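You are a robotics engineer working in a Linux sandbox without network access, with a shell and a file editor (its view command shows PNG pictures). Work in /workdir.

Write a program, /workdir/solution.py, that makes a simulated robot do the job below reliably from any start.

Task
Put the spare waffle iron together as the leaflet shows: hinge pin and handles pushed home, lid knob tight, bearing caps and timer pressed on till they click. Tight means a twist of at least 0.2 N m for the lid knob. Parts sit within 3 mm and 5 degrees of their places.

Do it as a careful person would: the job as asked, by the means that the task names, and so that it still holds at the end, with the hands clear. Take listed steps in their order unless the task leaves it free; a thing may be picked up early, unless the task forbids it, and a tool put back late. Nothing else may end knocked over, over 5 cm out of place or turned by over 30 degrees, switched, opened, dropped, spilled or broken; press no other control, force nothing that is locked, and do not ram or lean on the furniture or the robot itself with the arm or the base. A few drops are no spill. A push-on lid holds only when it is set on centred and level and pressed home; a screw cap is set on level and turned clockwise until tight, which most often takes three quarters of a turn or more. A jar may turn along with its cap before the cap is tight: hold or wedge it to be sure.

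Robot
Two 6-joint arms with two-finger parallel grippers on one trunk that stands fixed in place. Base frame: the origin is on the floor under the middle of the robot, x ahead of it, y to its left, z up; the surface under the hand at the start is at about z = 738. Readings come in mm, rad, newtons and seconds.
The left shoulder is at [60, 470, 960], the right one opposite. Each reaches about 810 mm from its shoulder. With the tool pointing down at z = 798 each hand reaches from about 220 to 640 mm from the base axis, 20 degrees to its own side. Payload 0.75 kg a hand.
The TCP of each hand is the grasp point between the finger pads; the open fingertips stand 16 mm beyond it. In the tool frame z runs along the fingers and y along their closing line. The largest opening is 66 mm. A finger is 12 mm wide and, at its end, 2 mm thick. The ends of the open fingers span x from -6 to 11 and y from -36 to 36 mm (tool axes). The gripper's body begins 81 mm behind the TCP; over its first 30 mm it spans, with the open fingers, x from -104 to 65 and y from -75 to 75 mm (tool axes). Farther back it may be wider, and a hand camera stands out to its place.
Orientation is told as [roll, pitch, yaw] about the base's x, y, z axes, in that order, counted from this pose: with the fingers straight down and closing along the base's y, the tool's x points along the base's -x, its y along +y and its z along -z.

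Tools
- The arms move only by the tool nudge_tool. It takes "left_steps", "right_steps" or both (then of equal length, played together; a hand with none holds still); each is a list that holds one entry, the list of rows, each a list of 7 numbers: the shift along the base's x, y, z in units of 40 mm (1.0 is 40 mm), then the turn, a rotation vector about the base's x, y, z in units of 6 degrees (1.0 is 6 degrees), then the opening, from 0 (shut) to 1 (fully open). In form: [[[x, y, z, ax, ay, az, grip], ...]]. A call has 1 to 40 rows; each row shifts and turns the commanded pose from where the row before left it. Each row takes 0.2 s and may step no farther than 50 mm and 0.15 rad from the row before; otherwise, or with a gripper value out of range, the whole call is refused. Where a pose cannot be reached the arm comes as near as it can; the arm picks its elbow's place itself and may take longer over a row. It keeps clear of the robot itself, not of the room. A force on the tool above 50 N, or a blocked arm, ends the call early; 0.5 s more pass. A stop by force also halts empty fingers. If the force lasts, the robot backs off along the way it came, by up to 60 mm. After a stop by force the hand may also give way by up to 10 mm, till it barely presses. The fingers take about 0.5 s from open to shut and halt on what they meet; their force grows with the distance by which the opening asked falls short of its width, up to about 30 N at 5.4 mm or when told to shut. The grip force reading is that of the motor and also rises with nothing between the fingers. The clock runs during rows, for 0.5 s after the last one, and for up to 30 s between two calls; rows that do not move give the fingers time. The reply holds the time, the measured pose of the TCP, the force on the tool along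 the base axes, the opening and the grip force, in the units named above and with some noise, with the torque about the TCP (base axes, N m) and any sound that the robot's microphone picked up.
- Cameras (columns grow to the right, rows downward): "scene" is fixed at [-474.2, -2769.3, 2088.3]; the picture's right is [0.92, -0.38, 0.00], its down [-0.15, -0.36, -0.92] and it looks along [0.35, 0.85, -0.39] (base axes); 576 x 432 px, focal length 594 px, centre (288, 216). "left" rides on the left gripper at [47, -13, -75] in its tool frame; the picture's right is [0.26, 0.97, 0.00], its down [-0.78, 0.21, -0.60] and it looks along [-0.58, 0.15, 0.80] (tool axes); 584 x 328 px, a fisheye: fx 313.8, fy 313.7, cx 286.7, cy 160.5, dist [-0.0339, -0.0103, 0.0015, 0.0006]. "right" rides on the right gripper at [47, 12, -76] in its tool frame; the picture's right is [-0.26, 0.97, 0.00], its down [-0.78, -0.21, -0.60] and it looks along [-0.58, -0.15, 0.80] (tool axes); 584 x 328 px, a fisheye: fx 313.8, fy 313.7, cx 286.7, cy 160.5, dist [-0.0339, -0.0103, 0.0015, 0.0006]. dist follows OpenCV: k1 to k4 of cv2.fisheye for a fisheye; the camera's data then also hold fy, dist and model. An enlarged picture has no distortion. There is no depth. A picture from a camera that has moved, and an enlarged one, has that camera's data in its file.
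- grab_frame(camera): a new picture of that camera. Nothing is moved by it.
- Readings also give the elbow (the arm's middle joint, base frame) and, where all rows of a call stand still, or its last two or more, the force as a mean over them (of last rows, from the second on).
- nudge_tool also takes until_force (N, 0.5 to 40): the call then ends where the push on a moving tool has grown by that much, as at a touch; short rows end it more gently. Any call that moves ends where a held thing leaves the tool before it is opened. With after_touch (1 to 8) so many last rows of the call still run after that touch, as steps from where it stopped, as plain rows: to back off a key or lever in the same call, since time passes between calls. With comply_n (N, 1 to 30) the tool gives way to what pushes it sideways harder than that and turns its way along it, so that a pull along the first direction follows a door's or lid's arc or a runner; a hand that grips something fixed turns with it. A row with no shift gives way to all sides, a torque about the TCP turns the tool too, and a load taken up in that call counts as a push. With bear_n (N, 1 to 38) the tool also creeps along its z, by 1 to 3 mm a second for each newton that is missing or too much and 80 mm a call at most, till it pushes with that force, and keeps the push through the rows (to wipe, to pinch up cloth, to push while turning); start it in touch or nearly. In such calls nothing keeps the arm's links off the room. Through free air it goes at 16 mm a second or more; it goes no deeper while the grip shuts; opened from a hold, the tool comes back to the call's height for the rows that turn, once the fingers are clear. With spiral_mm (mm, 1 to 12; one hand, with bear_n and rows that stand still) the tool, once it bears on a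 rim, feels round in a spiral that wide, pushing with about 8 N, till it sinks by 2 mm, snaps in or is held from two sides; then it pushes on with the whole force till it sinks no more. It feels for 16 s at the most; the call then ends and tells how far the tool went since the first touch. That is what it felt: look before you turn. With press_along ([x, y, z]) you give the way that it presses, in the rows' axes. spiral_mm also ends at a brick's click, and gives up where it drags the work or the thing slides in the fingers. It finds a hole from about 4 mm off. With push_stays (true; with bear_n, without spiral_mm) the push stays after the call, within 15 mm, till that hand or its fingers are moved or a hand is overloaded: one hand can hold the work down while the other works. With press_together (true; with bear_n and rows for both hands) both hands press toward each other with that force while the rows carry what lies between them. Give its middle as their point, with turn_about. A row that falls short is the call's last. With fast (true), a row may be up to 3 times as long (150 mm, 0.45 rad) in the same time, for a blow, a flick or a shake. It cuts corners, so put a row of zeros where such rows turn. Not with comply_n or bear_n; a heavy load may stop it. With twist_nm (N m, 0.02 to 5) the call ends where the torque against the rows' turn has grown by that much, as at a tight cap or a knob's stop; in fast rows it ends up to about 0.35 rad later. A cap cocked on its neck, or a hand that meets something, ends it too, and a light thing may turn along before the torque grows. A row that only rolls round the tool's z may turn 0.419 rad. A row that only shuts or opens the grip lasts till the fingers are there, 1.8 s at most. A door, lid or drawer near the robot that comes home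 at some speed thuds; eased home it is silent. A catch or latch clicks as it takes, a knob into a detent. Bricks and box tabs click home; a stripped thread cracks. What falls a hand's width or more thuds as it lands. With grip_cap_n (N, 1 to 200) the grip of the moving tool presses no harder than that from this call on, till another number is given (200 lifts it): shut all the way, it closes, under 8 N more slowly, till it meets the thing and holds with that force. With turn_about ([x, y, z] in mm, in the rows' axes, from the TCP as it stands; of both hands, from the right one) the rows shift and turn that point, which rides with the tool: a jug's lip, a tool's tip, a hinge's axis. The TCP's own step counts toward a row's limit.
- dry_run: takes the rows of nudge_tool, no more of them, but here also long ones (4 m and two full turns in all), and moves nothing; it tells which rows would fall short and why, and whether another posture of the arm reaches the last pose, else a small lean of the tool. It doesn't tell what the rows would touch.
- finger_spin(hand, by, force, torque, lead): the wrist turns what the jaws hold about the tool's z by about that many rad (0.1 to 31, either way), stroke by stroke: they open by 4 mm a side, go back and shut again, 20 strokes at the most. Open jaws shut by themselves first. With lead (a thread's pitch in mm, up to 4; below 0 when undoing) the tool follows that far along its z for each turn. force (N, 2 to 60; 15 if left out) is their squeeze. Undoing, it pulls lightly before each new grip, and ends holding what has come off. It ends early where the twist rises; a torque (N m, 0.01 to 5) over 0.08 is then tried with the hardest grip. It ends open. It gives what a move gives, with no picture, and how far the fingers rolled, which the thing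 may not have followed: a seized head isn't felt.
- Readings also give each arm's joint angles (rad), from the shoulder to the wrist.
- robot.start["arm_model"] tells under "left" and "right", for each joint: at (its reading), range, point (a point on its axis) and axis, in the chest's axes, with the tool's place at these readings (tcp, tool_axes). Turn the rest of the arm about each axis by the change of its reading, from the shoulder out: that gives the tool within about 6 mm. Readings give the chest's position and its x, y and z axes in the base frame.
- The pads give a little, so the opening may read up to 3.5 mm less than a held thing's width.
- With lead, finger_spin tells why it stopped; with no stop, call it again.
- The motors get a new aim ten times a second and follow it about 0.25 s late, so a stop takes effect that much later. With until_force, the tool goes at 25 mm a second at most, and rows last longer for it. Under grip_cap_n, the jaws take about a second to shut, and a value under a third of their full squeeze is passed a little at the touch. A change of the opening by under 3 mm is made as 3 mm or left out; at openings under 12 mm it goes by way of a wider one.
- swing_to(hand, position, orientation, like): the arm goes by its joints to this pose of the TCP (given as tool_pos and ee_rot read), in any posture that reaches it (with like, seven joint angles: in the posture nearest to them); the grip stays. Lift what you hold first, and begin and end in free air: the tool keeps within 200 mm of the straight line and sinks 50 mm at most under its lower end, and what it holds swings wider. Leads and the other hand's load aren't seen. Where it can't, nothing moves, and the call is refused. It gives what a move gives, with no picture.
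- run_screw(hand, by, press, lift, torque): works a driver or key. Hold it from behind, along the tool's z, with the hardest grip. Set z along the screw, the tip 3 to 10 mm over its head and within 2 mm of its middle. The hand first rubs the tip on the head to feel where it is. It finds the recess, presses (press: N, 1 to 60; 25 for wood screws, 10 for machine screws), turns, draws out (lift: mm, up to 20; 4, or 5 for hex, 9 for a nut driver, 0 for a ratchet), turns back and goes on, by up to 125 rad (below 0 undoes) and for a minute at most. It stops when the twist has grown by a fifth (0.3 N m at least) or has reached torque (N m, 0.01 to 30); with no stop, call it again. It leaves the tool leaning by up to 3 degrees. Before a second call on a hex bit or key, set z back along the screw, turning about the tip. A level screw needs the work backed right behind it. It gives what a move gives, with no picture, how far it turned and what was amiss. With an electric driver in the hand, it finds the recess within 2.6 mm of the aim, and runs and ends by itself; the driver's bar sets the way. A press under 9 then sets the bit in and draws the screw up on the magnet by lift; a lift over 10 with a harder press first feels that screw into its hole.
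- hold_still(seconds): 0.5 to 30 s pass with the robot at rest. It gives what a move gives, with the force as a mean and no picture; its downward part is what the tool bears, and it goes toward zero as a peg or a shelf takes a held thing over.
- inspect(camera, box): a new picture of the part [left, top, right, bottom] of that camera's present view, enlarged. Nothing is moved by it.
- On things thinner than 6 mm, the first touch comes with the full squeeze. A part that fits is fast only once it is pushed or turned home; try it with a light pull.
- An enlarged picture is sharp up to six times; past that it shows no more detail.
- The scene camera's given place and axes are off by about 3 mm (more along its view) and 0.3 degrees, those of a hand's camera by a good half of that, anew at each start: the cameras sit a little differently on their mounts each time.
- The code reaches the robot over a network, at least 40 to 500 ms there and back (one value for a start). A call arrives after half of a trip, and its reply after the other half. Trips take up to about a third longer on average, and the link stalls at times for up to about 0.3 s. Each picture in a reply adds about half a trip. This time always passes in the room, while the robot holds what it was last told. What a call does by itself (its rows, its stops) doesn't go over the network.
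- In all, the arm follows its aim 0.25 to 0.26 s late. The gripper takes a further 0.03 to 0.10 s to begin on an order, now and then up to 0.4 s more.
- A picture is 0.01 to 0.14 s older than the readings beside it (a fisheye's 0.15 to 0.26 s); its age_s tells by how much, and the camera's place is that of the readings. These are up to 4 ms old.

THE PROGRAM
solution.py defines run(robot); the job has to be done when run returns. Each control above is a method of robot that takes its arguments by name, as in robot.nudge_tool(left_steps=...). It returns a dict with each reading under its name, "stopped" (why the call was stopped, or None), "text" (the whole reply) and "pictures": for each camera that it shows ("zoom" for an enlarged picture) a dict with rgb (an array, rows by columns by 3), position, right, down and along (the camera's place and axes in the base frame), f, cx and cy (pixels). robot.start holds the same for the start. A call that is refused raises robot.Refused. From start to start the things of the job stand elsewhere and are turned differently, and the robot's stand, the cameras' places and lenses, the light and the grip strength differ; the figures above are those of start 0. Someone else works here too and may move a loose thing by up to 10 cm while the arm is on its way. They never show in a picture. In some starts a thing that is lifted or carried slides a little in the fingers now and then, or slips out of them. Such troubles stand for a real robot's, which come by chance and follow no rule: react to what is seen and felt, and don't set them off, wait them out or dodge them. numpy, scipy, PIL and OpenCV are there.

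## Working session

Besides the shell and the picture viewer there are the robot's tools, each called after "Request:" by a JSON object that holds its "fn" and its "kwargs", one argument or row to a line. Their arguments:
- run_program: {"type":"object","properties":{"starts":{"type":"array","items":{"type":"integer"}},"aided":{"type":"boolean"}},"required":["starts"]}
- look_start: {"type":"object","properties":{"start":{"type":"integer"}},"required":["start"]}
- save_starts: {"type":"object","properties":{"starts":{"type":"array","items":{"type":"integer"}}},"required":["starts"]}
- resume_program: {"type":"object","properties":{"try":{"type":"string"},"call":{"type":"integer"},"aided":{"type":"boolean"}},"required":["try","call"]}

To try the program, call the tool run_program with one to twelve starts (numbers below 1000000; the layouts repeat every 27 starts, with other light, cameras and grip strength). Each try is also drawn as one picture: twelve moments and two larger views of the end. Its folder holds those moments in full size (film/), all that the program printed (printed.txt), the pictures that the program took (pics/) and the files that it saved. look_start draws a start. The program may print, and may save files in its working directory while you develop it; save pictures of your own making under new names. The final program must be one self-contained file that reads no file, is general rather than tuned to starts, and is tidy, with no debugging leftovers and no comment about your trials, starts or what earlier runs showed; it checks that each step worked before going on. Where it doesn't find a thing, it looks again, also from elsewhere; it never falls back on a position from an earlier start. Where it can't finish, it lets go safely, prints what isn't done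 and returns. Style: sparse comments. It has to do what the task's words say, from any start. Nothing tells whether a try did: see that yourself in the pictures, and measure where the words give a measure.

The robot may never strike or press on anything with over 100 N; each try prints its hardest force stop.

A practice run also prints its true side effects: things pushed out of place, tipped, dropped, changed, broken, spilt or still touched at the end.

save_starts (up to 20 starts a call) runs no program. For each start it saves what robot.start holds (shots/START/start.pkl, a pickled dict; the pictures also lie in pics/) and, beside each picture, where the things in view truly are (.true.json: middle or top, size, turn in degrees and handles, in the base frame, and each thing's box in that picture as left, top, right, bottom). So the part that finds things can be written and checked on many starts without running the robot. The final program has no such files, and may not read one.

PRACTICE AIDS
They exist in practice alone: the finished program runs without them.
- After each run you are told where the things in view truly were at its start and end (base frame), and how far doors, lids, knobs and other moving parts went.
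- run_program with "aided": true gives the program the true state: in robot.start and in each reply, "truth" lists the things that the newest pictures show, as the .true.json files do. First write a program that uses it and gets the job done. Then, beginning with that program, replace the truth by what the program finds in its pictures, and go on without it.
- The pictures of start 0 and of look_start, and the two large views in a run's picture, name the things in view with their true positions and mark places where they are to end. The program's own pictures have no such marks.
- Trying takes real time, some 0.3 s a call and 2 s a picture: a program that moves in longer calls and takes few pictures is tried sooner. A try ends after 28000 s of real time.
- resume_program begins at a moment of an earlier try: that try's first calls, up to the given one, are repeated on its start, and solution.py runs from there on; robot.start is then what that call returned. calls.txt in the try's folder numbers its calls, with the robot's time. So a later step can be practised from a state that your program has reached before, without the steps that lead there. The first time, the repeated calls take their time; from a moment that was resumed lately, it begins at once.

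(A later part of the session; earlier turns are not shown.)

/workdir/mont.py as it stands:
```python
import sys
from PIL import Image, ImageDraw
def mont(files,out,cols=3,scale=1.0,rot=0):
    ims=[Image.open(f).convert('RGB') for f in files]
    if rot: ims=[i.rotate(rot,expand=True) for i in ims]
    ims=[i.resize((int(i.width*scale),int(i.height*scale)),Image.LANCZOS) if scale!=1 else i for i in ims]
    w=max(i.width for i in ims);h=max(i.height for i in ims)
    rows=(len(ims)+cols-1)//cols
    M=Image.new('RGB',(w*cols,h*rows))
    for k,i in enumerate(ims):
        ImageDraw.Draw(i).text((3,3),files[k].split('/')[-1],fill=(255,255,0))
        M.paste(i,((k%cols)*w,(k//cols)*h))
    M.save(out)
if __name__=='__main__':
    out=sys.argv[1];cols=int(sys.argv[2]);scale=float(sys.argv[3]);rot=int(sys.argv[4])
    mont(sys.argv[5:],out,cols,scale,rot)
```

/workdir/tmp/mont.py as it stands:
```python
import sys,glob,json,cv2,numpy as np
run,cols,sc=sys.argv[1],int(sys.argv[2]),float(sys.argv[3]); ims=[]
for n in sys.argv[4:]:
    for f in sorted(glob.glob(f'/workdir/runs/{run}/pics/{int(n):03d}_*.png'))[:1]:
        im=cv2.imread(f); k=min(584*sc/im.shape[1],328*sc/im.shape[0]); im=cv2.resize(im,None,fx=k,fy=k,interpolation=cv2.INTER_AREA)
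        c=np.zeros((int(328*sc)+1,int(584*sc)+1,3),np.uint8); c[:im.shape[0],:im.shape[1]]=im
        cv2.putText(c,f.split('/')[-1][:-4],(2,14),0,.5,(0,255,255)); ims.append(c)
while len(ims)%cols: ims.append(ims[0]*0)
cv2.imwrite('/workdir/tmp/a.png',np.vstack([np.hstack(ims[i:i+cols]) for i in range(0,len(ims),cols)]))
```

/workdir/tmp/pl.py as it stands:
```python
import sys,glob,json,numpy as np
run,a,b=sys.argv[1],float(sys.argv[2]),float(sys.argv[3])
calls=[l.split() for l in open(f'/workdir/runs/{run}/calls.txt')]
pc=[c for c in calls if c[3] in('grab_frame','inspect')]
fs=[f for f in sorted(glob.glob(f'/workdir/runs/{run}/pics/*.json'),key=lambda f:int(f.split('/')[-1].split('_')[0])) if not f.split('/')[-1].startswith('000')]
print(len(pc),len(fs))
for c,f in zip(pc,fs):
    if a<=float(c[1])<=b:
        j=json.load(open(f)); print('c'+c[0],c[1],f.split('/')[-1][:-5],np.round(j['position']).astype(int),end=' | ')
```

View /workdir/tmp/a.png

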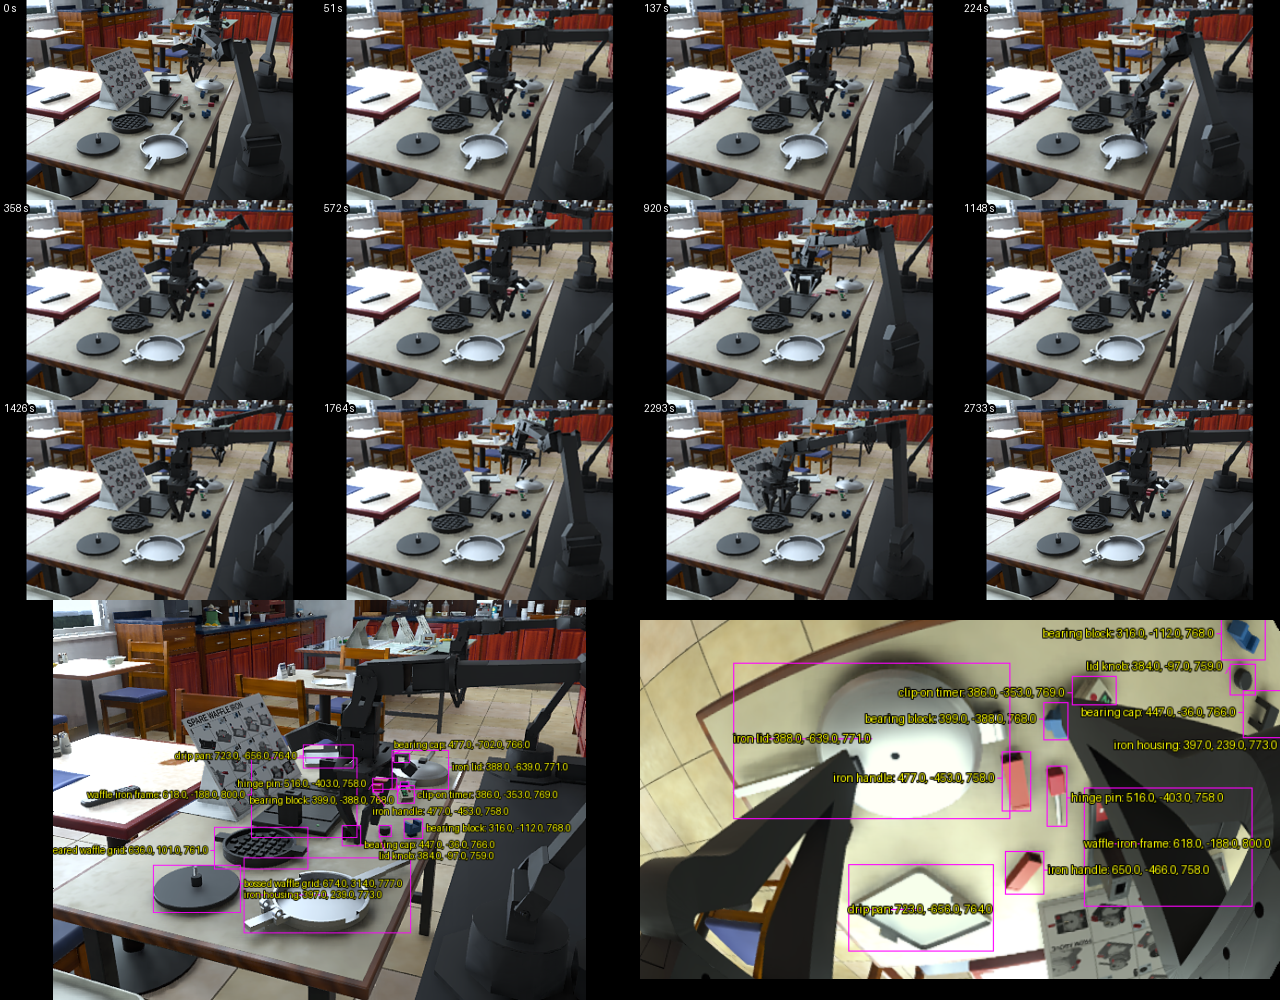

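```bash
cd /workdir && python tmp/pl.py 075_start219 300 900 | tr '|' '\n' | grep -v zoom | awk '{printf "%s %s %s %s%s%s%s; ", $1,$2,$3,$4,$5,$6,$7}' | sed 's/_right/r/g;s/_left/l/g' | cut -c1-5000; echo; echo; python tmp/pl.py 075_start221 1600 2100 | tr '|' '\n' | awk '{printf "%s %s %s; ", $1,$2,$3}' | sed 's/_right/r/g;s/_left/l/g;s/_zoom/z/g' | cut -c1-2500; rm -f tmp/a.png; cp runs/075_start221/film.png tmp/a.png
```

```text
723 723  ; c118 304.5 149r [492-658884]; c129 324.9 161r [493-662903]; c131 331.1 163r [482-260899]; c138 344.4 171r [481-260869]; c140 352.0 173r [445-440876]; c152 373.1 186r [442-441893]; c154 379.2 189r [278-277900]; c162 393.9 197r [274-278870]; c164 400.1 200r [442-389872]; c175 419.7 211r [438-396891]; c177 424.4 214r [416-224902]; c185 439.3 222r [413-225870]; c188 453.2 226r [451-726873]; c199 473.7 237r [452-732894]; c202 485.9 241r [386-429910]; c212 505.3 251r [383-422908]; c214 510.1 254r [282-3781079]; c217 521.5 257r [263-4851170]; c220 532.8 260r [490-5161140]; c222 543.5 263r [412-3461136]; c224 553.9 265r [368-2151138]; c226 563.0 267r [233-3131169]; c229 572.0 270r [251-1771174]; c232 586.5 274l [2473041172]; c234 595.3 276l [4523531138]; c236 604.4 279l [4071991140]; c238 614.8 281l [311781095]; c240 623.5 283l [2081301141]; c244 638.1 288r [190-4451106]; c246 649.0 290r [510-5311107]; c248 659.0 292r [436-3801107]; c250 670.0 294r [393-2251107]; c252 682.8 297r [153-3281108]; c254 690.7 299r [220-2071109]; c259 709.4 304l [1803121108]; c261 718.3 306l [5013461109]; c263 728.2 309l [4202021108]; c265 738.8 311l [352571069]; c267 750.0 313l [2201361110]; c271 765.1 317r [210-4431104]; c275 776.7 322r [461-5301039]; c277 786.9 324r [386-3471039]; c279 796.9 326r [374-2291040]; c281 808.9 328r [187-3851038]; c283 816.1 331r [180-2431038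]; c285 827.1 333r [334-553980]; c294 853.3 342l [2282821077]; c304 876.7 353l [4143461041];    ; 


260 260 ; c794 1601.5 855r; c810 1632.5 871r; c817 1644.1 878r; c820 1653.0 881z; c821 1654.0 882z; c825 1659.2 886z; c826 1660.1 887z; c835 1672.1 897z; c836 1673.0 898z; c849 1690.2 911r; c850 1691.0 912z; c858 1701.0 920r; c859 1701.8 921z; c868 1712.8 930r; c869 1713.5 931z; c874 1721.5 936z; c875 1722.4 937z; c877 1747.3 939l; c896 1784.3 959l; c898 1789.8 961l; c904 1805.0 967r; c913 1820.3 976l; c914 1820.9 977r; c917 1831.7 980l; c918 1832.3 981r; c948 1885.6 1012r; c950 1888.6 1014r; c952 1896.5 1016r; c954 1902.5 1018r; c956 1905.6 1020r; c958 1911.1 1022r; c960 1915.8 1024r; c964 1961.9 1029r; c966 1994.2 1031r; c968 2026.5 1033r; c970 2060.2 1035r;   ; 
```

View /workdir/tmp/a.png

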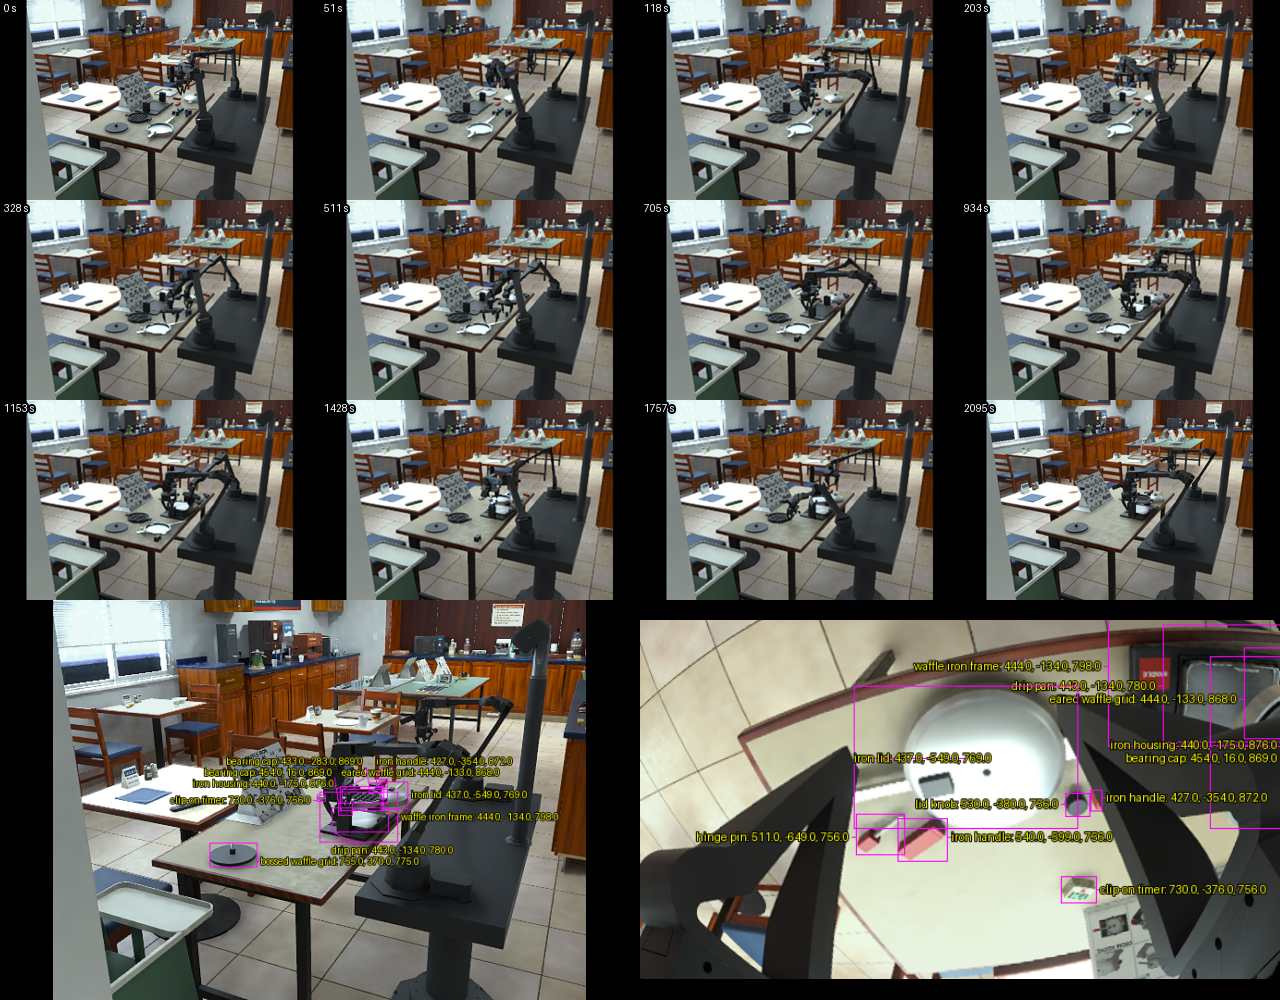

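```bash
cd /workdir && sed -n 95,391p src/i_survey.py
```

```text
    def heights_at(self, T):
        """The heights over the table of all that is at some place."""
        P = np.vstack([apply(self.over_table(p), p.kind.coarse) for p in self.parts])
        return np.r_[0, P[np.linalg.norm(P[:, :2] - T[:2, 3], axis=1) < 20, 2]]

    def landing(self, part):
        return level_with(part.pose(), shifted(self.table.pose(), self.heights_at(part.pose()).max() * EZ))

    def unexplained(self, view, claimed=()):
        """The pixels that show no known thing."""
        back, other = inv(view.arm.eye.pose()), self.other(view.arm)
        covered = np.zeros(view.free.shape, np.uint8)
        clouds = [(self.exposed(p), 7) for p in self.parts] + [(P, 7) for P in claimed] + [
            (self.leaflet, 11), (apply(other.pose(), hand_points(66)), 15), (other.limbs(), 45)]
        for P, radius in clouds:
            P = apply(back, P)
            P = P[P[:, 2] > 20]
            sizes = radius * view.cam.f[0] / np.linalg.norm(P, axis=1)
            for uv, size in zip(view.cam.pixels(P).round().astype(int).tolist(), sizes.round().astype(int).tolist()):
                cv2.circle(covered, uv, size, 1, -1)
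        return covered == 0

    def candidates(self, view, kind, free):
        if kind not in STENCILS:
            STENCILS[kind] = [(rest, Stencil(kind, rest)) for rest in [UPRIGHT] + toppled(kind)]
        eye, plane, found = inv(self.table.pose()) @ view.arm.eye.pose(), pose(self.level * EZ), []
        low = np.maximum(eye[:2, 3] - 430, (260 if kind in LARGE else 200, -860))
        high = np.minimum(eye[:2, 3] + 430, (880, 620))
        if self.level:
            low, high = pm(110 + 30 * self.turn, next(p.centre()[:2] for p in self.lost if p.kind is kind))
        for rest, stencil in STENCILS[kind][:None if self.turn or kind in self.handled else 1]:
            sweep = Sweep(view, inv(eye) @ plane, stencil, low, high, free)
            places = sweep.places(kind.turns if abs(rest[2, 2]) > 0.5 else 1, 2 if kind in LARGE else 3)
            found += [(score, [plane @ T @ rest for T in poses]) for score, poses in places
                      if not self.level or np.abs(self.heights_at(poses[0]) - self.level).min() < 15]
        return [(score, poses) for score, poses in found if np.linalg.norm((poses[0] - eye)[:3, 3]) < 600]

    def anywhere(self, kind, local):
        """How little is known of a part's pose at first; one that was dropped may lean on something."""
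        leans = self.level > 0 or kind in LARGE and kind in self.dropped
        return lying(local, 60, 30) + seen_from(pose(R=local[:3, :3].T), spread(0, 0, 8, 5, 5, 0)) * leans

    def trial(self, view, kind, local, leeway):
        probe = self.probe
        probe.kind, probe.shape = kind, kind.shape
        probe.put(self.table, local, self.anywhere(kind, local))
        wide = self.expect(view, probe)
        sight, up = unit(kind.shape.middle - inv(wide.C0)[:3, 3]), local[2, :3]
        pinned = np.zeros((6, 6))
        pinned[:3, :3] = (np.eye(3) - np.outer(sight, sight)) / leeway ** 2
        pinned[3:, 3:] = np.outer(up, up) * (kind.shape.size / leeway) ** 2
        S = np.linalg.inv(np.linalg.inv(wide.S) + pinned)
        wide.C = Fit(view, kind.shape, wide.C0, (S + S.T) / 2, wide.others).best(self.belief.dice).C
        return Trial(kind, local, wide.refine(), 0.67 - 0.02 * self.turn if self.level else 0.58 - 0.04 * self.turn)

    def adopt(self, trial):
        kind, local, fit, view = trial.kind, trial.local, trial.fit, trial.fit.view
        part = next((p for p in self.lost if p.kind is kind), None)
        if part is None:
            part = Part(self.belief, kind, self.table, local, self.anywhere(kind, local))
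        else:
            self.lost.remove(part)
            part.put(self.table, local, self.anywhere(kind, local))
        self.belief.take(view.arm.eye, part, fit)
        part.trust, part.sense = 1, 0.0
        self.parts.append(part)
        self.record(view, part, fit, True)
        self.check_ends(view, part)
        self.check_ears(view, part)

    def crowded(self, kind, local):
        P = apply(self.table.pose() @ local, kind.coarse)
        return any((nearest(cKDTree(self.exposed(p)[:, :2]), P[:, :2], 6) < 6).mean() > 0.2
                   for p in self.parts if p.parent is self.table)

    def find_large(self, view):
        """The best fit goes first; one that is too little in view is not taken, but keeps others off its place."""
        free, claimed = self.unexplained(view), []
        hints = [(kind, view.arm.eye.pose(), self.table.pose() @ T) for kind in self.sought() if kind in LARGE
                 for score, poses in self.candidates(view, kind, free) if score > 0.2 for T in poses]
        while hints:
            trials = [self.trial(view, kind, self.sighted_anew(view, eye, T), 5.0) for kind, eye, T in hints]
            self.noted(view, trials)
            best = max(trials, key=lambda t: t.rank)
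            if best.good:
                self.adopt(best)
            elif best.rank > 0.55:
                claimed.append(apply(view.arm.eye.pose() @ best.fit.C, best.kind.coarse))
                self.follow_up(best)
            hints = [h for h, t in zip(hints, trials) if t.rank > 0.35 and t.kind in self.missing()
                     and t is not best and (gap(t.local, best.local)[0] > 100 or best.rank < 0.55 and not best.good)]
        return claimed

    def sighted_anew(self, view, eye, T):
        """The place on the table that a view shows where it showed T, when its camera was thought to be at eye."""
        now = inv(self.table.pose()) @ view.arm.eye.pose()
        T = now @ inv(eye) @ T
        return flat(*(now + (T - now) * (now[2, 3] - self.level) / (now - T)[2, 3])[:2, 3], self.level, yaw_of(T))

    def find_small(self, view, claimed):
        """Each place that may show a small part is enlarged, and all kinds that come into question are tried on it."""
        free, arm = self.unexplained(view, claimed), view.arm
        hints = [(score, kind, T) for kind in self.sought() if kind in SMALL
                 for score, poses in self.candidates(view, kind, free) if score > 0.45 for T in poses]
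        for _, _, at in sorted(hints, key=lambda h: -h[0]):
            here = [h for h in hints if gap(h[2], at)[0] < 25]
            hints = [h for h in hints if gap(h[2], at)[0] >= 25]
            here = [(kind, T) for _, kind, T in here if kind in self.missing() and not self.crowded(kind, T)]
            if here:
                close = self.picture(arm, apply(self.table.pose() @ at, (0, 0, 15)), 130)
                trials = [self.trial(close, kind, T, 3.0) for kind, T in here]
                self.noted(close, trials)
                best = max(trials, key=lambda t: t.rank)
                if best.good:
                    self.adopt(best)
                else:
                    self.follow_up(best)

    def follow_up(self, trial):
        if trial.rank > 0.68 - 0.06 * self.turn:
            self.leads.append((trial.kind, trial.fit.view.arm.eye.pose() @ trial.fit.C))

    def noted(self, view, trials):
        pass

    def check_ends(self, view, part):
        """A handle is open, and so dark, at one end only; True if it turns out to lie the other way round."""
        if part.kind is not HANDLE:
            return False
        now = self.expect(view, part)
        fits = [max((Fit(view, part.shape, now.C @ flat(x, 0, 0, yaw), spread(2, 0.5, 0.5, 0.3, 0.3, 1), now.others)
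                     .best(self.belief.dice) for x in (0, -7.3)), key=Fit.worth) for yaw in (np.pi, 0)]
        for k, fit in zip(BOTH, fits):
            part.sense += 1.5 * k * fit.match
            sight = inv(fit.C)[:3, 3] - HOLLOW.mean(0)
            pixels = -unit(sight)[0] * 12 * view.cam.f[0] / np.linalg.norm(sight)
            P = apply(fit.C, np.vstack([HOLLOW, RIM]))
            hidden = any(shape.hides(apply(inv(C), P), inv(C)[:3, 3]).any() for shape, C in now.others)
            if pixels > 9 and view.inside(view.cam.pixels(P)).all() and not hidden:
                u, v = view.cam.pixels(P).round().astype(int).T
                hollow, rim = np.split(view.rgb[v, u].max(1) + 4.0, [len(HOLLOW)])
                part.sense += k * (0.7 - min(1.0, np.percentile(hollow, 25) / np.median(rim))) * min(pixels / 25, 1.5)
                self.noted_end(view, part, k, pixels, np.percentile(hollow, 25) / np.median(rim))
        if part.sense < 0:
            part.sense = -part.sense
            turned = flat((inv(now.C) @ fits[0].C)[0, 3], 0, 0, np.pi)
            part.put(part.parent, part.local @ turned, spread(1.5, 1.5, 0.5, 0.5, 0.5, 1.5))
            return True
        return False

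    def noted_end(self, *a):
        pass

    def check_ears(self, view, part):
        """The eared grid's rim fits at any turn, so the turn is sought at which its ears and bosses fit too."""
        if part.kind is not EARED:
            return
        now = self.expect(view, part)
        fits = [Fit(view, part.shape, now.C @ flat(0, 0, 0, a * DEG), spread(1, 1, 1, 0.3, 0.3, 4), now.others)
                .best(self.belief.dice, 1) for a in range(0, 180, 15)]
        best = max(fits, key=lambda fit: fit.worth() + 0.4 * by_pieces(fit, EARED)[1][3] + 0.15 * (fit is fits[0]))
        if best is not fits[0]:
            part.local = part.local @ flat(0, 0, 0, yaw_of(inv(now.C) @ best.C))
            part.loosen(lying(part.local, 2, 3))
            self.measure(view, part)

    def measure_all(self, view, but=None, within=420):
        """Checks the parts near the camera; one that is missed in plain view too often counts as lost."""
        eye = view.arm.eye.pose()[:3, 3]
        near = [p for p in self.parts if p is not but and np.linalg.norm(p.centre() - eye) < within]
        for part in sorted(near, key=lambda p: (p.trust < 2, -p.shape.size)):
            if part.trust < 2 and not self.in_plain_view(view, part):
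                continue
            seen = self.measure(view, part, 0.41 if part.trust > 1 else 0.51 - 0.03 * self.turn)
            part.trust = min(3, part.trust + (seen is True) - (seen is False and self.in_plain_view(view, part)))
            if part.trust <= 0 and part.parent is self.table and not part.fitted:
                self.lose(part)

    def scan(self, arm):
        view = self.picture(arm)
        self.measure_all(view, within=640)
        for self.level in self.levels():
            self.find_small(view, self.find_large(view))
        self.level = 0

    def find_mouth(self, arm, part):
        """Looks at a handle from one of its ends."""
        sideways = lambda T: -abs(unit((T @ arm.eye.local)[:3, 3] - part.centre()) @ part.pose()[:3, 0])
        poses = [T for far in (230, 300, 380) for T in self.viewpoints(arm, part.centre(), far, (45, 35, 55))]
        if self.go_to_any(arm, sorted(poses, key=lambda T: sideways(T) + 0.1 * self.belief.dice.rand())):
            self.measure_all(self.picture(arm))
            close = self.picture(arm, part.centre(), 110)
            if part in self.parts and self.measure(close, part) and self.check_ends(close, part):
                self.measure(close, part)

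    def in_plain_view(self, view, part):
        fit = self.expect(view, part)
        return by_pieces(fit, part.kind)[0].mean() > 0.7 and np.linalg.norm(fit.C[:3, 3]) < 540

    def look_at(self, arm, at, distance):
        at = at + self.belief.dice.randn(3) * (20, 20, 0) * self.turn
        steepness = np.roll((70, 60, 50, 40), -self.turn)
        if self.go_to_any(arm, self.viewpoints(arm, at, distance, steepness, (290, 120))):
            self.scan(arm)

    def spot_frame(self, view):
        known, self.parts = self.parts, []
        trials = [self.trial(view, FRAME, T @ flat(0, 0, 0, np.pi * (T[0, 1] < 0)), 5.0)
                  for _, poses in self.candidates(view, FRAME, view.free) for T in poses]
        self.parts = known
        self.noted(view, trials)
        best = max(trials, key=lambda t: t.rank, default=None)
        if best is None or not best.good:
            return False
        if self.parts:
            fit = self.expect(view, self.parts[0])
            fit.C = best.fit.C
            self.belief.take(view.arm.eye, self.parts[0], fit.refine())
            self.record(view, self.parts[0], fit, True)
            return fit.strain < 25
        self.adopt(best)
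        return True

    def view_frame(self, arm, wrists):
        """Measures the frame with the wrist turned in some ways; returns how often that worked."""
        frame, seen = self.parts[0], 0
        for wrist in wrists:
            self.leaflet = apply(frame.pose(), crust(corners(pm(260), (135, 345), (0, 275)), 12.0))
            rated = [(np.abs(arm.joints(T)[3::2] - wrist).sum() + max(0, far - 480) / 60, T)
                     for far in (400, 480, 560, 640)
                     for T in self.viewpoints(arm, frame.centre(), far, (60, 70, 50, 40))]
            if self.go_to_any(arm, [T for _, T in sorted(rated, key=lambda r: r[0])]):
                seen += bool(self.measure(self.picture(arm), frame, 0.5))
        return seen

    def get_bearings(self, arm):
        """A hand's camera points some degrees off at first; views of the frame from several sides tell how far."""
        before, parts = self.belief.snapshot(), list(self.parts)
        for k, spot in enumerate(MIDDLES):
            self.turn = k // 3
            at = (parts[0].centre() + (*np.subtract(spot, MIDDLES[0]) / 3, 0) if parts
                  else apply(self.table.pose(), (*spot, 0)))
            steepness = np.roll((70, 60, 50, 40), -self.turn)
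            poses = [T for far in (450, 540) for T in self.viewpoints(arm, at, far, steepness, (290, 120))]
            if self.go_to_any(arm, poses):
                if self.spot_frame(self.picture(arm)) and self.view_frame(arm, ((0.5, 1), (-0.5, -1), (0, 0))) > 1:
                    self.parts[0].trust = 3
                    return
            self.belief.restore(before)
            self.parts = list(parts)
        raise Trouble("the frame is not found")

    def look_round(self):
        """Looks over the table till each part has been seen twice, in each round from other places."""
        self.handled = [p.kind for p in self.lost]
        arms = self.arms if self.lost and self.lost[0].centre()[1] > 0 else self.arms[::-1]
        for self.turn in range(4):
            for arm in arms:
                mine = lambda T: outreach(arm.hand, T) < outreach(self.other(arm).hand, T)
                self.leads += [(p.kind, self.landing(p)) for p in self.lost
                               if mine(p.pose()) and (not self.turn or p.kind in self.dropped)]
                looks = list(LOOKS[arm.hand])
                for _ in range(16):
                    self.leads = [(k, T) for k, T in self.leads if k in self.missing()]
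                    lead = next((k for k, (_, T) in enumerate(self.leads) if mine(T)), None)
                    if lead is not None and (self.lost or not looks):
                        kind, T = self.leads.pop(lead)
                        self.look_at(arm, apply(T, kind.shape.middle), 300 + kind.shape.size)
                        self.leads = [(k, B) for k, B in self.leads if gap(T, B)[0] > 60]
                    elif looks and self.missing():
                        self.look_at(arm, apply(self.table.pose(), (*looks.pop(0), 0)), 450 - 35 * self.turn)
                for part in list(self.parts):
                    if part in self.parts and part.trust < 2 and mine(part.pose()):
                        self.look_at(arm, part.centre(), 260 + part.shape.size)
                for part in self.of_kind(HANDLE):
                    if part.sense < 0.33 and mine(part.pose()) and not part.fitted:
                        self.find_mouth(arm, part)
                self.rest(arm)
        self.turn = 0

    def survey(self):
        """Finds all parts; one that stays missing may have been taken for another, so those are sought anew too."""
        self.look_round()
        sizes = {kind in LARGE for kind in self.missing()}
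        if sizes:
            for part in list(self.parts):
                if part.parent is self.table and part.kind is not FRAME and (part.kind in LARGE) in sizes:
                    self.lose(part)
            self.look_round()
        if self.missing():
            raise Missing("not found: " + ", ".join(kind.name for kind in self.missing()))

    def find_anew(self, part):
        """Forgets how a part lies, as it may have been mistaken for itself turned over or round."""
        self.lose(part)
        self.survey()
```

```bash
cd /workdir && rm -f tmp/a.png; python tmp/pl.py 075_start219 230 300 | tr '|' '\n' | grep -v zoom | awk '{printf "%s %s %s; ", $1,$2,$3}'; python tmp/mont.py 075_start219 4 0.66 149 161 189 211 214 222 226 237 241 251 254 257; sed -n 1,94p src/i_survey.py; sed -n 895,950p runs/075_start221/calls.txt | awk '{printf "%s %s %s; ",$1,$2,substr($4,1,5)}'; grep -n "def fit_eared" -B22 -A22 src/m_job.py
```

```text
723 723 ; c87 231.2 113_left; c89 236.2 115_left; c98 252.5 126_left; c100 257.4 128_right; c102 261.7 130_right; c105 269.2 134_right; c109 282.0 139_right; c116 295.3 146_right;   ; 

# ---------------------------------------------------------------- looking over the table

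LARGE = (FRAME, EARED, BOSSED, LID, HOUSING, PAN)
SMALL = (BLOCK, HANDLE, PIN, TIMER, CAP, KNOB)
PAIRS = (BLOCK, HANDLE, CAP)
LOOKS = {"right": ((400, -560), (690, -620), (640, -360), (590, -150), (380, -260), (380, -80)),
         "left": ((400, 260), (680, 380), (630, 140), (560, -80), (380, -20))}
MIDDLES = ((600, -150), (660, -230), (560, -60), (700, -80), (500, -260), (450, -100), (600, 80), (600, -400))
FACES = {FRAME: 20, HOUSING: 26, EARED: 25, BOSSED: 16, LID: 35}
STENCILS = {}
HOLLOW = np.array([(-36.5, y, z) for y in range(-5, 6, 2) for z in range(7, 14)])
RIM = np.array([(-36.8, y, z) for y in pm(10.3) for z in range(3, 18, 2)]
               + [(-36.8, y, z) for y in range(-9, 10, 2) for z in pm(8.2, 10)])
BLANK = {PAN: np.array([(x, y, 2.5) for x in range(-70, 71, 7) for y in range(-60, 61, 7)]),
         BOSSED: np.array([r * u + 15.5 * EZ for u in around(8) for r in range(45, 78, 6)])}


def clutter(fit, kind):
    """What counts against a plain part, whose few edges fit much else: edges where its face should be blank."""
    if kind not in BLANK:
        return 0.0
    P = apply(fit.C, BLANK[kind])
    shown = fit.view.inside(fit.view.cam.pixels(P))
    for shape, C in [(fit.shape, fit.C), *fit.others]:
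        shown &= ~shape.hides(apply(inv(C), P), inv(C)[:3, 3])
    u, v = fit.view.cam.pixels(P)[shown].round().astype(int).T
    return max(0.05, (fit.view.edge_maps(2)[:, v, u].max(0) > 0.5).sum() / (shown.sum() + 1))


def telltale(kind, X):
    """The edges that tell a part from one that is much like it, or from itself turned round."""
    x, y, z = X.T
    return {EARED: abs(y) > 88, HOUSING: (z > 28) | (x > 182), PAN: z > 17, LID: abs(x) > 97,
            KNOB: (z > 16) | (z < 1)}.get(kind, z > 16)


def by_pieces(fit, kind):
    """For each third of a part and for its telltale: the share that is in view, and how much of that fits."""
    eye = inv(fit.C)[:3, 3]
    X, seen, _ = fit.shape.facing(eye)
    seen[seen] = ~fit.shape.hides(X[seen], eye)
    along = X[:, np.ptp(X[:, :2], axis=0).argmax()]
    third = np.digitize(along, np.percentile(along[seen], (33, 67)))
    pieces = np.array([third == 0, third == 1, third == 2, telltale(kind, X)])
    t = fit.trace(9999)
    if len(t.uv) < 12:
        return np.zeros((2, 4))
    t.search(4)
    trust = t.pull(fit.C, max(1.0, 0.25 * fit.view.cam.f[0] / np.linalg.norm(eye)))[1]
    shown = pieces[:, t.index]
    return shown.sum(1) / (pieces[:, seen].sum(1) + 1e-9), shown @ (trust * t.telling()) / (shown @ t.telling() + 1e-9)


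class Trial:
    """A kind of part tried at a place in a view."""

    def __init__(self, kind, local, fit, bar):
        self.kind, self.local, self.fit, self.rank, self.good = kind, local, fit, 0.0, False
        if fit.shown > (60 if kind in LARGE else 10) and fit.strain < 30:
            shares, fits = by_pieces(fit, kind)
            worth = fit.worth() - max(0.0, 0.5 - tint(fit.view, kind, fit.C)) - clutter(fit, kind)
            self.rank = worth + 0.4 * (fits[3] - 0.5) * (shares[3] > 0.2) - 0.07 * (kind in BLANK)
            self.good = worth > bar and fits.min() > 0.35 and shares.min() > (0.4 if kind in LARGE else 0.7)


class Finder(Rig):
    def __init__(self, robot):
        super().__init__(robot)
        self.probe = Part(self.belief, KNOB, self.table, np.eye(4), np.zeros((6, 6)))
        self.turn, self.level, self.leads, self.handled = 0, 0, [], []

    def of_kind(self, kind):
        return [p for p in self.parts if p.kind is kind]

    def missing(self):
        return [k for k in LARGE + SMALL if len(self.of_kind(k)) < 1 + (k in PAIRS)]

    def sought(self):
        return [kind for kind in self.missing() if not self.level or kind in self.dropped]

    def levels(self):
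        """The heights at which parts are sought: on the table first; what has fallen may lie on something else."""
        faces = {round((self.over_table(p)[2, 3] + FACES[p.kind]) / 18) * 18 for p in self.parts if p.kind in FACES}
        return [0] + sorted(faces) * any(p.kind in self.dropped for p in self.lost)

    def over_table(self, part):
        return inv(self.table.pose()) @ part.pose()

    def exposed(self, part):
        """The points of a part on which nothing can lie at the present level."""
        P = apply(part.pose(), part.kind.coarse)
        return P[P[:, 2] > self.table.pose()[2, 3] + self.level + 35] if self.level and part.kind in LARGE else P
895 1784.1 nudge; 896 1784.3 grab_; 897 1789.6 nudge; 898 1789.8 grab_; 899 1792.7 nudge; 900 1794.1 nudge; 901 1796.0 nudge; 902 1797.6 nudge; 903 1804.8 nudge; 904 1805.0 grab_; 905 1808.1 nudge; 906 1809.5 nudge; 907 1810.8 nudge; 908 1812.8 nudge; 909 1814.3 nudge; 910 1815.7 nudge; 911 1817.6 nudge; 912 1820.0 nudge; 913 1820.3 grab_; 914 1820.9 grab_; 915 1830.1 nudge; 916 1831.4 nudge; 917 1831.7 grab_; 918 1832.3 grab_; 919 1834.6 nudge; 920 1835.7 swing; 921 1836.6 swing; 922 1838.4 nudge; 923 1839.4 swing; 924 1841.4 nudge; 925 1843.3 nudge; 926 1845.3 nudge; 927 1847.2 nudge; 928 1848.6 nudge; 929 1850.0 nudge; 930 1850.9 swing; 931 1852.9 nudge; 932 1854.9 nudge; 933 1856.8 nudge; 934 1858.8 nudge; 935 1860.7 nudge; 936 1862.7 nudge; 937 1864.0 nudge; 938 1865.4 nudge; 939 1866.6 nudge; 940 1868.3 nudge; 941 1869.9 nudge; 942 1872.2 nudge; 943 1874.2 nudge; 944 1875.7 nudge; 945 1878.3 nudge; 946 1880.2 nudge; 947 1885.4 nudge; 948 1885.6 grab_; 949 1888.4 nudge; 950 1888.6 grab_; 72-        clicks = self.clicks
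73-        self.plug_in(seat, self.arms[::-1])
74-        self.insist(seat, seat.short + 2.8)
75-        self.press(self.arms, seat, CAP_PRESSES if seat.kind is CAP else TIMER_PRESSES, 38.0)
76-        if self.clicks == clicks:
77-            self.review(seat)
78-            self.insist(seat, 4, 2.5, 5)
79-            if not (self.tries and self.holds_fast(seat)):
80-                raise Trouble(f"the {seat.kind.name} has not clicked")
81-
82-    def push_home(self, seat, face):
83-        for _ in range(2):
84-            if seat.out() > 1.0:
85-                self.poke(self.right, seat, face)
86-        if not self.sits(seat, 1.8, 4, 45):
87-            raise Trouble(f"the {seat.kind.name} is not home")
88-
89-    def fit_handle(self, seat):
90-        go_in = lambda arm: self.enter(arm, seat) and (self.slide_in(arm, seat, 2) or seat.out() < 25)
91-        self.install(seat, [self.right], go_in, [g for g in every_grip(HANDLE) if g.T[0, 0] > 0])
92-        self.push_home(seat, vec(37, 0, 12))
93-
94:    def fit_eared(self, seat):
95-        """Both hands bring the grid into the housing; then the right one sways its ears into the notches."""
96-        part, arm = seat.part, self.right
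97-        if not part.fitted:
98-            self.stage_eared(seat)
99-            self.bring_by_both(seat, arm)
100-            self.leave(self.left)
101-            try:
102-                self.sway_in(arm, seat)
103-            finally:
104-                self.release_by_both(part, seat.base, seat.local)
105-        self.review(seat)
106-        self.insist(seat, 2.0, 2.8, 1.8)
107-
108-    def sway_in(self, arm, seat):
109-        part, held = seat.part, inv(seat.part.local)
110-        ear = apply(held, PAD)
111-        arm.borne /= 2
112-        for k in range(4):
113-            self.advance(arm, lambda: seat.pose() @ held, -EZ, 4.0, 2.0, step=3.0)
114-            self.study(arm, seat, 1.5)
115-            self.report(seat)
116-            if seat.holds(1.8, 4, 1.8):
```

View /workdir/tmp/a.png

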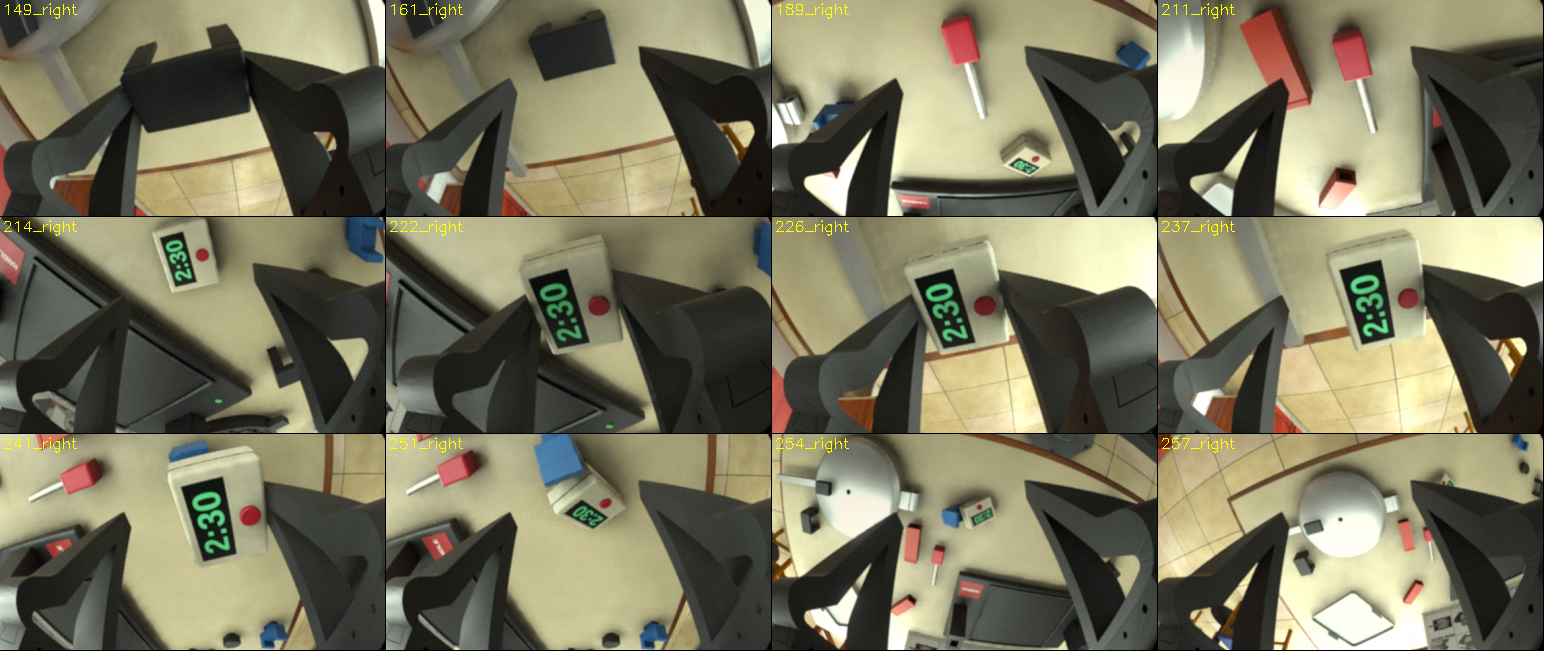

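```bash
cd /workdir; sed -n 305,327p src/j_hands.py; sed -n 349,368p src/j_hands.py; sed -n 1,62p src/l_fit.py; grep -n "def review" -A50 src/l_fit.py | cut -d- -f2-; sed -n 116,128p src/m_job.py; grep -n "def send" -A42 src/h_world.py | cut -d- -f2-; grep -n "def search" -A14 src/*.py | cut -d- -f3-; grep -n "def lose" -A10 src/h_world.py | cut -d- -f2-
```

```text
    def advanced(self, arm, goal, way, force):
        pass

    def relax(self, *arms):
        """Stops pushing, and stays where the tool is."""
        count = 1 + int(max(np.linalg.norm(arm.pushing) for arm in arms) / 4)
        fading, plans = np.linspace(1, 0, count + 1)[1:], {}
        for arm in arms:
            arm.side[1:3] = 0
            arm.last = arm.q if arm.eased is None else (arm.q + arm.eased) / 2
            plans[arm] = arm.rows([arm.last] * count, np.outer(fading, arm.pushing)) + arm.still(1)
            arm.pushing = np.zeros(3)
        self.send(plans)

    def let_go(self, arm, base, local, cov):
        part = arm.held
        arm.borne = 0.0
        self.relax(arm)
        part.put(base, local, cov)
        arm.held = None
        self.draw_back(arm, arm.hold.opening)

        local, held = self.laid_like(part, local), part.local
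        self.let_go(arm, self.table, local, lying(local, 2.0, 2.0))
        try:
            self.sight(arm, part)
        except Trouble:
            self.shed(arm, part, held)
            raise

    def shed(self, arm, part, held):
        """Strips off a part that has come along on a finger, by setting it down again and moving on past it."""
        view, opened = self.picture(arm), (arm.width - arm.hold.width) / 2 * EY
        fit = max((Fit(view, part.shape, inv(arm.eye.local) @ shifted(held, k * opened), spread(2, 2, 2, 3, 3, 3))
                   .best(self.belief.dice) for k in BOTH), key=Fit.worth)
        if fit.worth() > 0.55:
            T = shifted(arm.pose(), (part.pose() - arm.eye.pose() @ fit.C)[:3, 3])
            self.glide(arm, shifted(T, 6 * EZ), 6)
            arm.touching = self.table
            self.advance(arm, lambda: shifted(T, -14 * EZ), -EZ, 6.0)
            self.relax(arm)
            self.draw_back(arm, 66)


# ---------------------------------------------------------------- bringing a part to its seat

class Seat:
    """Where a part belongs on its base; it goes in along way for depth mm, of which the hand leaves short."""

    def __init__(self, kind, base, local, depth, way=-EZ, mouth=(0, 0, 0), short=0.0, over=28):
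        self.kind, self.base, self.local, self.depth, self.short = kind, base, local, depth, short
        self.local_way, self.mouth, self.over, self.part = way, vec(*mouth), over, None

    def way(self):
        return self.base.pose()[:3, :3] @ self.local_way

    def across(self, angle):
        return rot(angle * self.way()) @ self.base.pose()[:3, :3] @ np.roll(self.local_way, 1)

    def pose(self, out=0.0):
        return shifted(self.base.pose() @ self.local, -out * self.way())

    def spot(self):
        return apply(self.pose(self.depth), self.mouth)

    def tool(self, out=0.0):
        """The pose of the tool that holds the part so far out."""
        return self.pose(out) @ inv(self.part.local)

    def out(self):
        return (self.pose() - self.part.pose())[:3, 3] @ self.way()

    def aside(self, point=(0, 0, 0)):
        off = apply(self.part.pose(), point) - apply(self.pose(), point)
        return off - (off @ self.way()) * self.way()

    def turned(self):
        D = inv(self.pose()) @ self.part.pose()
        yaw = wrap(yaw_of(D), 2 * np.pi / self.kind.turns) if self.kind.turns else 0
        return np.hypot(np.arccos(min(1.0, D[2, 2])), yaw) / DEG

    def holds(self, out, aside=4.0, turned=9.0):
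        return self.out() < out and np.linalg.norm(self.aside(self.kind.centre)) < aside and self.turned() < turned


class Fitter(Workplace):
    def plan(self, seat, arms, grips):
        places = [(0, T) for T in alike(seat.kind, seat.pose(seat.short))]
        return self.choose(arms, seat.part, grips, places, -(seat.depth - seat.short + 30) * seat.way())

    def relay(self, seat, arms, grips):
        """Lays a part down where a hand can take it straight to its seat."""
        part = seat.part
        yaw = yaw_of(inv(self.axes) @ seat.pose())
        rests = [flat(0, 0, 0, yaw + a * DEG) for a in ((0, -25, 25, -50, 50) if part.kind.turns else (0,))]
        giver = min(SIDE, key=lambda hand: outreach(hand, part.pose()))
        rate = lambda T: (abs(outreach(arms[0].hand, T) - 450) / 100 + max(0, outreach(giver, T) - 640) / 20
                          + np.linalg.norm((T - part.pose())[:2, 3]) / 400)
        places = sorted(((rate(T) - min(spare, 20) / 40, T) for spare, T in self.spots(part, rests, 25)),
                        key=lambda p: p[0])
        good = []
        for cost, T in places[:600:15]:
            if plan := self.as_if(part, T, lambda: self.plan(seat, arms, grips)):
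                good += [(cost + plan[0], B) for B in alike(part.kind, T)[::1 if part.kind.turns else 4]]
116:    def review(self, seat):
        """Measures a part that has been let go against the rest of the work, if need be from other places."""
        part, seen = seat.part, False
        arms = sorted(self.arms, key=lambda a: gap(a.pose(), part.pose())[0])
        self.unsettle()
        for eyes in (arms, arms[:1], arms[1:]):
            if eyes is arms or self.look_over(eyes[0], part):
                for view in self.pictures(eyes, part.centre(), part.kind.field):
                    self.measure_work(view, part)
                    seen |= bool(self.measure(view, part) if seen else self.search(
                        view, [part], lambda k: part.loosen(spread(1, 1, 1, 0.8, 0.8, 0.8) * k * k)))
            if seen:
                return self.report(seat)
        raise self.lose(part)

    def find_work(self):
        for arm in self.arms[::-1] * 2:
            self.unsettle(2)
            if self.look_over(arm, self.frame) and self.measure_work(self.picture(arm), leeways=(3, 8, 20, 40)):
                return
            self.rest(arm)
        raise Trouble("the frame is not seen")

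    def line_up(self, arm, seat):
        at = lambda out: seat.tool(seat.depth + out)
        self.make_way(arm, at(seat.over))
        self.watch(self.other(arm), seat.spot())
        self.study(arm, seat, 1.0)
        if gap(arm.pose(), at(seat.over))[0] > 18:
            self.make_way(arm, at(seat.over))
        self.glide(arm, at(9), 5)
        self.settle(arm, lambda: at(7), 1.0, 3)
        self.study(arm, seat)
        self.glide(arm, at(4), 3)
        arm.touching = seat.base

    def enter(self, arm, seat):
        """Finds the mouth of the seat, if need be in hops around where it is seen."""
        for k in range(14):
            at = lambda out: shifted(seat.tool(seat.depth + out), 0.75 * np.sqrt(k) * seat.across(2.4 * k))
            if k:
                self.relax(arm)
                self.glide(arm, at(4), 2)
                if k % 4 == 1:
                    self.unsettle()
                    self.study(arm, seat, 1.5)
                self.settle(arm, lambda: at(3), 0.6, 2)
            if self.advance(arm, lambda: at(-6), seat.way(), 2.0, near=1.5, step=3.0) < 2.5:
                return True
        return False

            if seat.holds(1.8, 4, 1.8):
                return self.true_up(arm, seat, 1.3)
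            self.play(arm, [seat.pose(-1) @ pose(ear + 2.5 * np.sin(a / 3) * EX, rz((1.5 + k) * DEG * np.sin(a)))
                            @ pose(-ear) @ held for a in np.arange(1, 37) * np.pi / 6], -2 * EZ)

    def reach_across(self, arm, seat):
        """The arm cannot raise the grid so far out: it lifts it near the shoulder, then goes only outward and down."""
        part, bearing = seat.part, lambda v: np.arctan2(v[1], v[0])
        grips = [Grip(26 * EZ, -u, rot(u * lean * DEG) @ -EZ, 22, abs(lean - 30 + 3 * self.tries) / 15, play=10)
                 for u in around(15) for lean in (20, 30, 40, 50)]
        self.rest(self.other(arm))
        self.take(arm, part, self.handiest([arm], part, grips)[1])
        outward = -arm.inward(seat.pose())
94:    def send(self, plans, **how):
        """Plays rows for one or both arms; False if they were cut short."""
        count = max(len(rows) for rows in plans.values())
        for arm in plans:
            self.get_in_step(arm)
        for first in range(0, count, 40):
            steps = {arm.hand + "_steps": [(rows + arm.still(count - len(rows)))[first:first + 40]]
                     for arm, rows in plans.items()}
            reply = self.note(self.robot.nudge_tool(**steps, **how))
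            if reply["stopped"] or any("out of reach" in key for key in reply):
                for arm in self.arms:
                    arm.lose_track()
                for arm in self.arms:
                    if arm.held and "left the tool" in str(reply["stopped"]) and f"{arm.hand} hand" in reply["stopped"]:
                        arm.slipped = True
                        raise Trouble(f"the {arm.held.kind.name} slipped out")
                return False
        return True

    def get_in_step(self, arm):
        """Rows count from the robot's own aim; a swing on the spot makes that known again."""
        T, arm.astray = arm.astray, None
        if T is not None:
            try:
                self.note(self.robot.swing_to(
                    hand=arm.hand, position=T[:3, 3].tolist(), like=np.insert(arm.q, 2, 0).tolist(),
                    orientation=Rotation.from_matrix(T[:3, :3] @ DOWN).as_euler("xyz").tolist()))
            except self.robot.Refused:
                arm.astray = arm.command

    def set_grip(self, arm, width):
        arm.grip = float(np.clip(width / 66, 0, 1))
        self.send({arm: arm.still(4)})

    def line(self, arm, A, B, step):
        far, turned = gap(A, B)
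        n = int(max(far / step, turned * 300 / step)) + 1
        path = [arm.joints(blend(A, B, (k + 1) / n), 0.0) for k in range(n)]
        return None if any(q is None for q in path) else path

    def glide(self, arm, T, step=12.0, **how):
        """A straight move of the tool."""
        path = None if T is None else self.line(arm, arm.pose(), T, step)
src/c_edge.py:100:    def search(self, reach):
        self.offset, self.strength = self.view.profiles(self.uv, self.normal, reach)

    def moved(self, C):
        return ((self.view.cam.pixels(apply(C, self.X)) - self.uv) * self.normal).sum(1)

    def slopes(self, C):
        """Change of each sample's offset with a shift and a turn of the shape in its own axes."""
        P = apply(C, self.X)
        uv = self.view.cam.pixels(P)
        g = np.stack([((self.view.cam.pixels(P + 0.01 * e) - uv) * self.normal).sum(1) for e in np.eye(3)], 1)
        g = 100 * g @ C[:3, :3]
        return np.hstack([g, np.cross(self.X, g)])

    def pull(self, C, blur):

src/h_world.py:333:    def search(self, view, parts, loosen, leeways=(3, 8)):
        """Measures parts; if none of them fits, again with the leeway that loosen gives."""
        results = [self.measure(view, p) for p in parts]
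        if any(results) or all(r is None for r in results):
            return any(results)
        kept = self.belief.P.copy()
        for much in leeways:
            loosen(much)
            if any([self.measure(view, p, 0.46 + 0.004 * much) for p in parts]):
                return True
        self.belief.P = kept
        return False

    def unsettle(self, much=1.0):
        """A touch may have shifted the work, and its parts within their play."""
361:    def lose(self, part):
        self.parts.remove(part)
        self.lost.append(part)
        self.dropped += [part.kind] * (part.parent is not self.table)
        part.fitted = False
        return Trouble(f"the {part.kind.name} is not where it was")

    def calibrate_mount(self, arm):
        for width in (40, 66):
            self.set_grip(arm, width)
            view = self.picture(arm, arm.pose()[:3, 3], 95)
```

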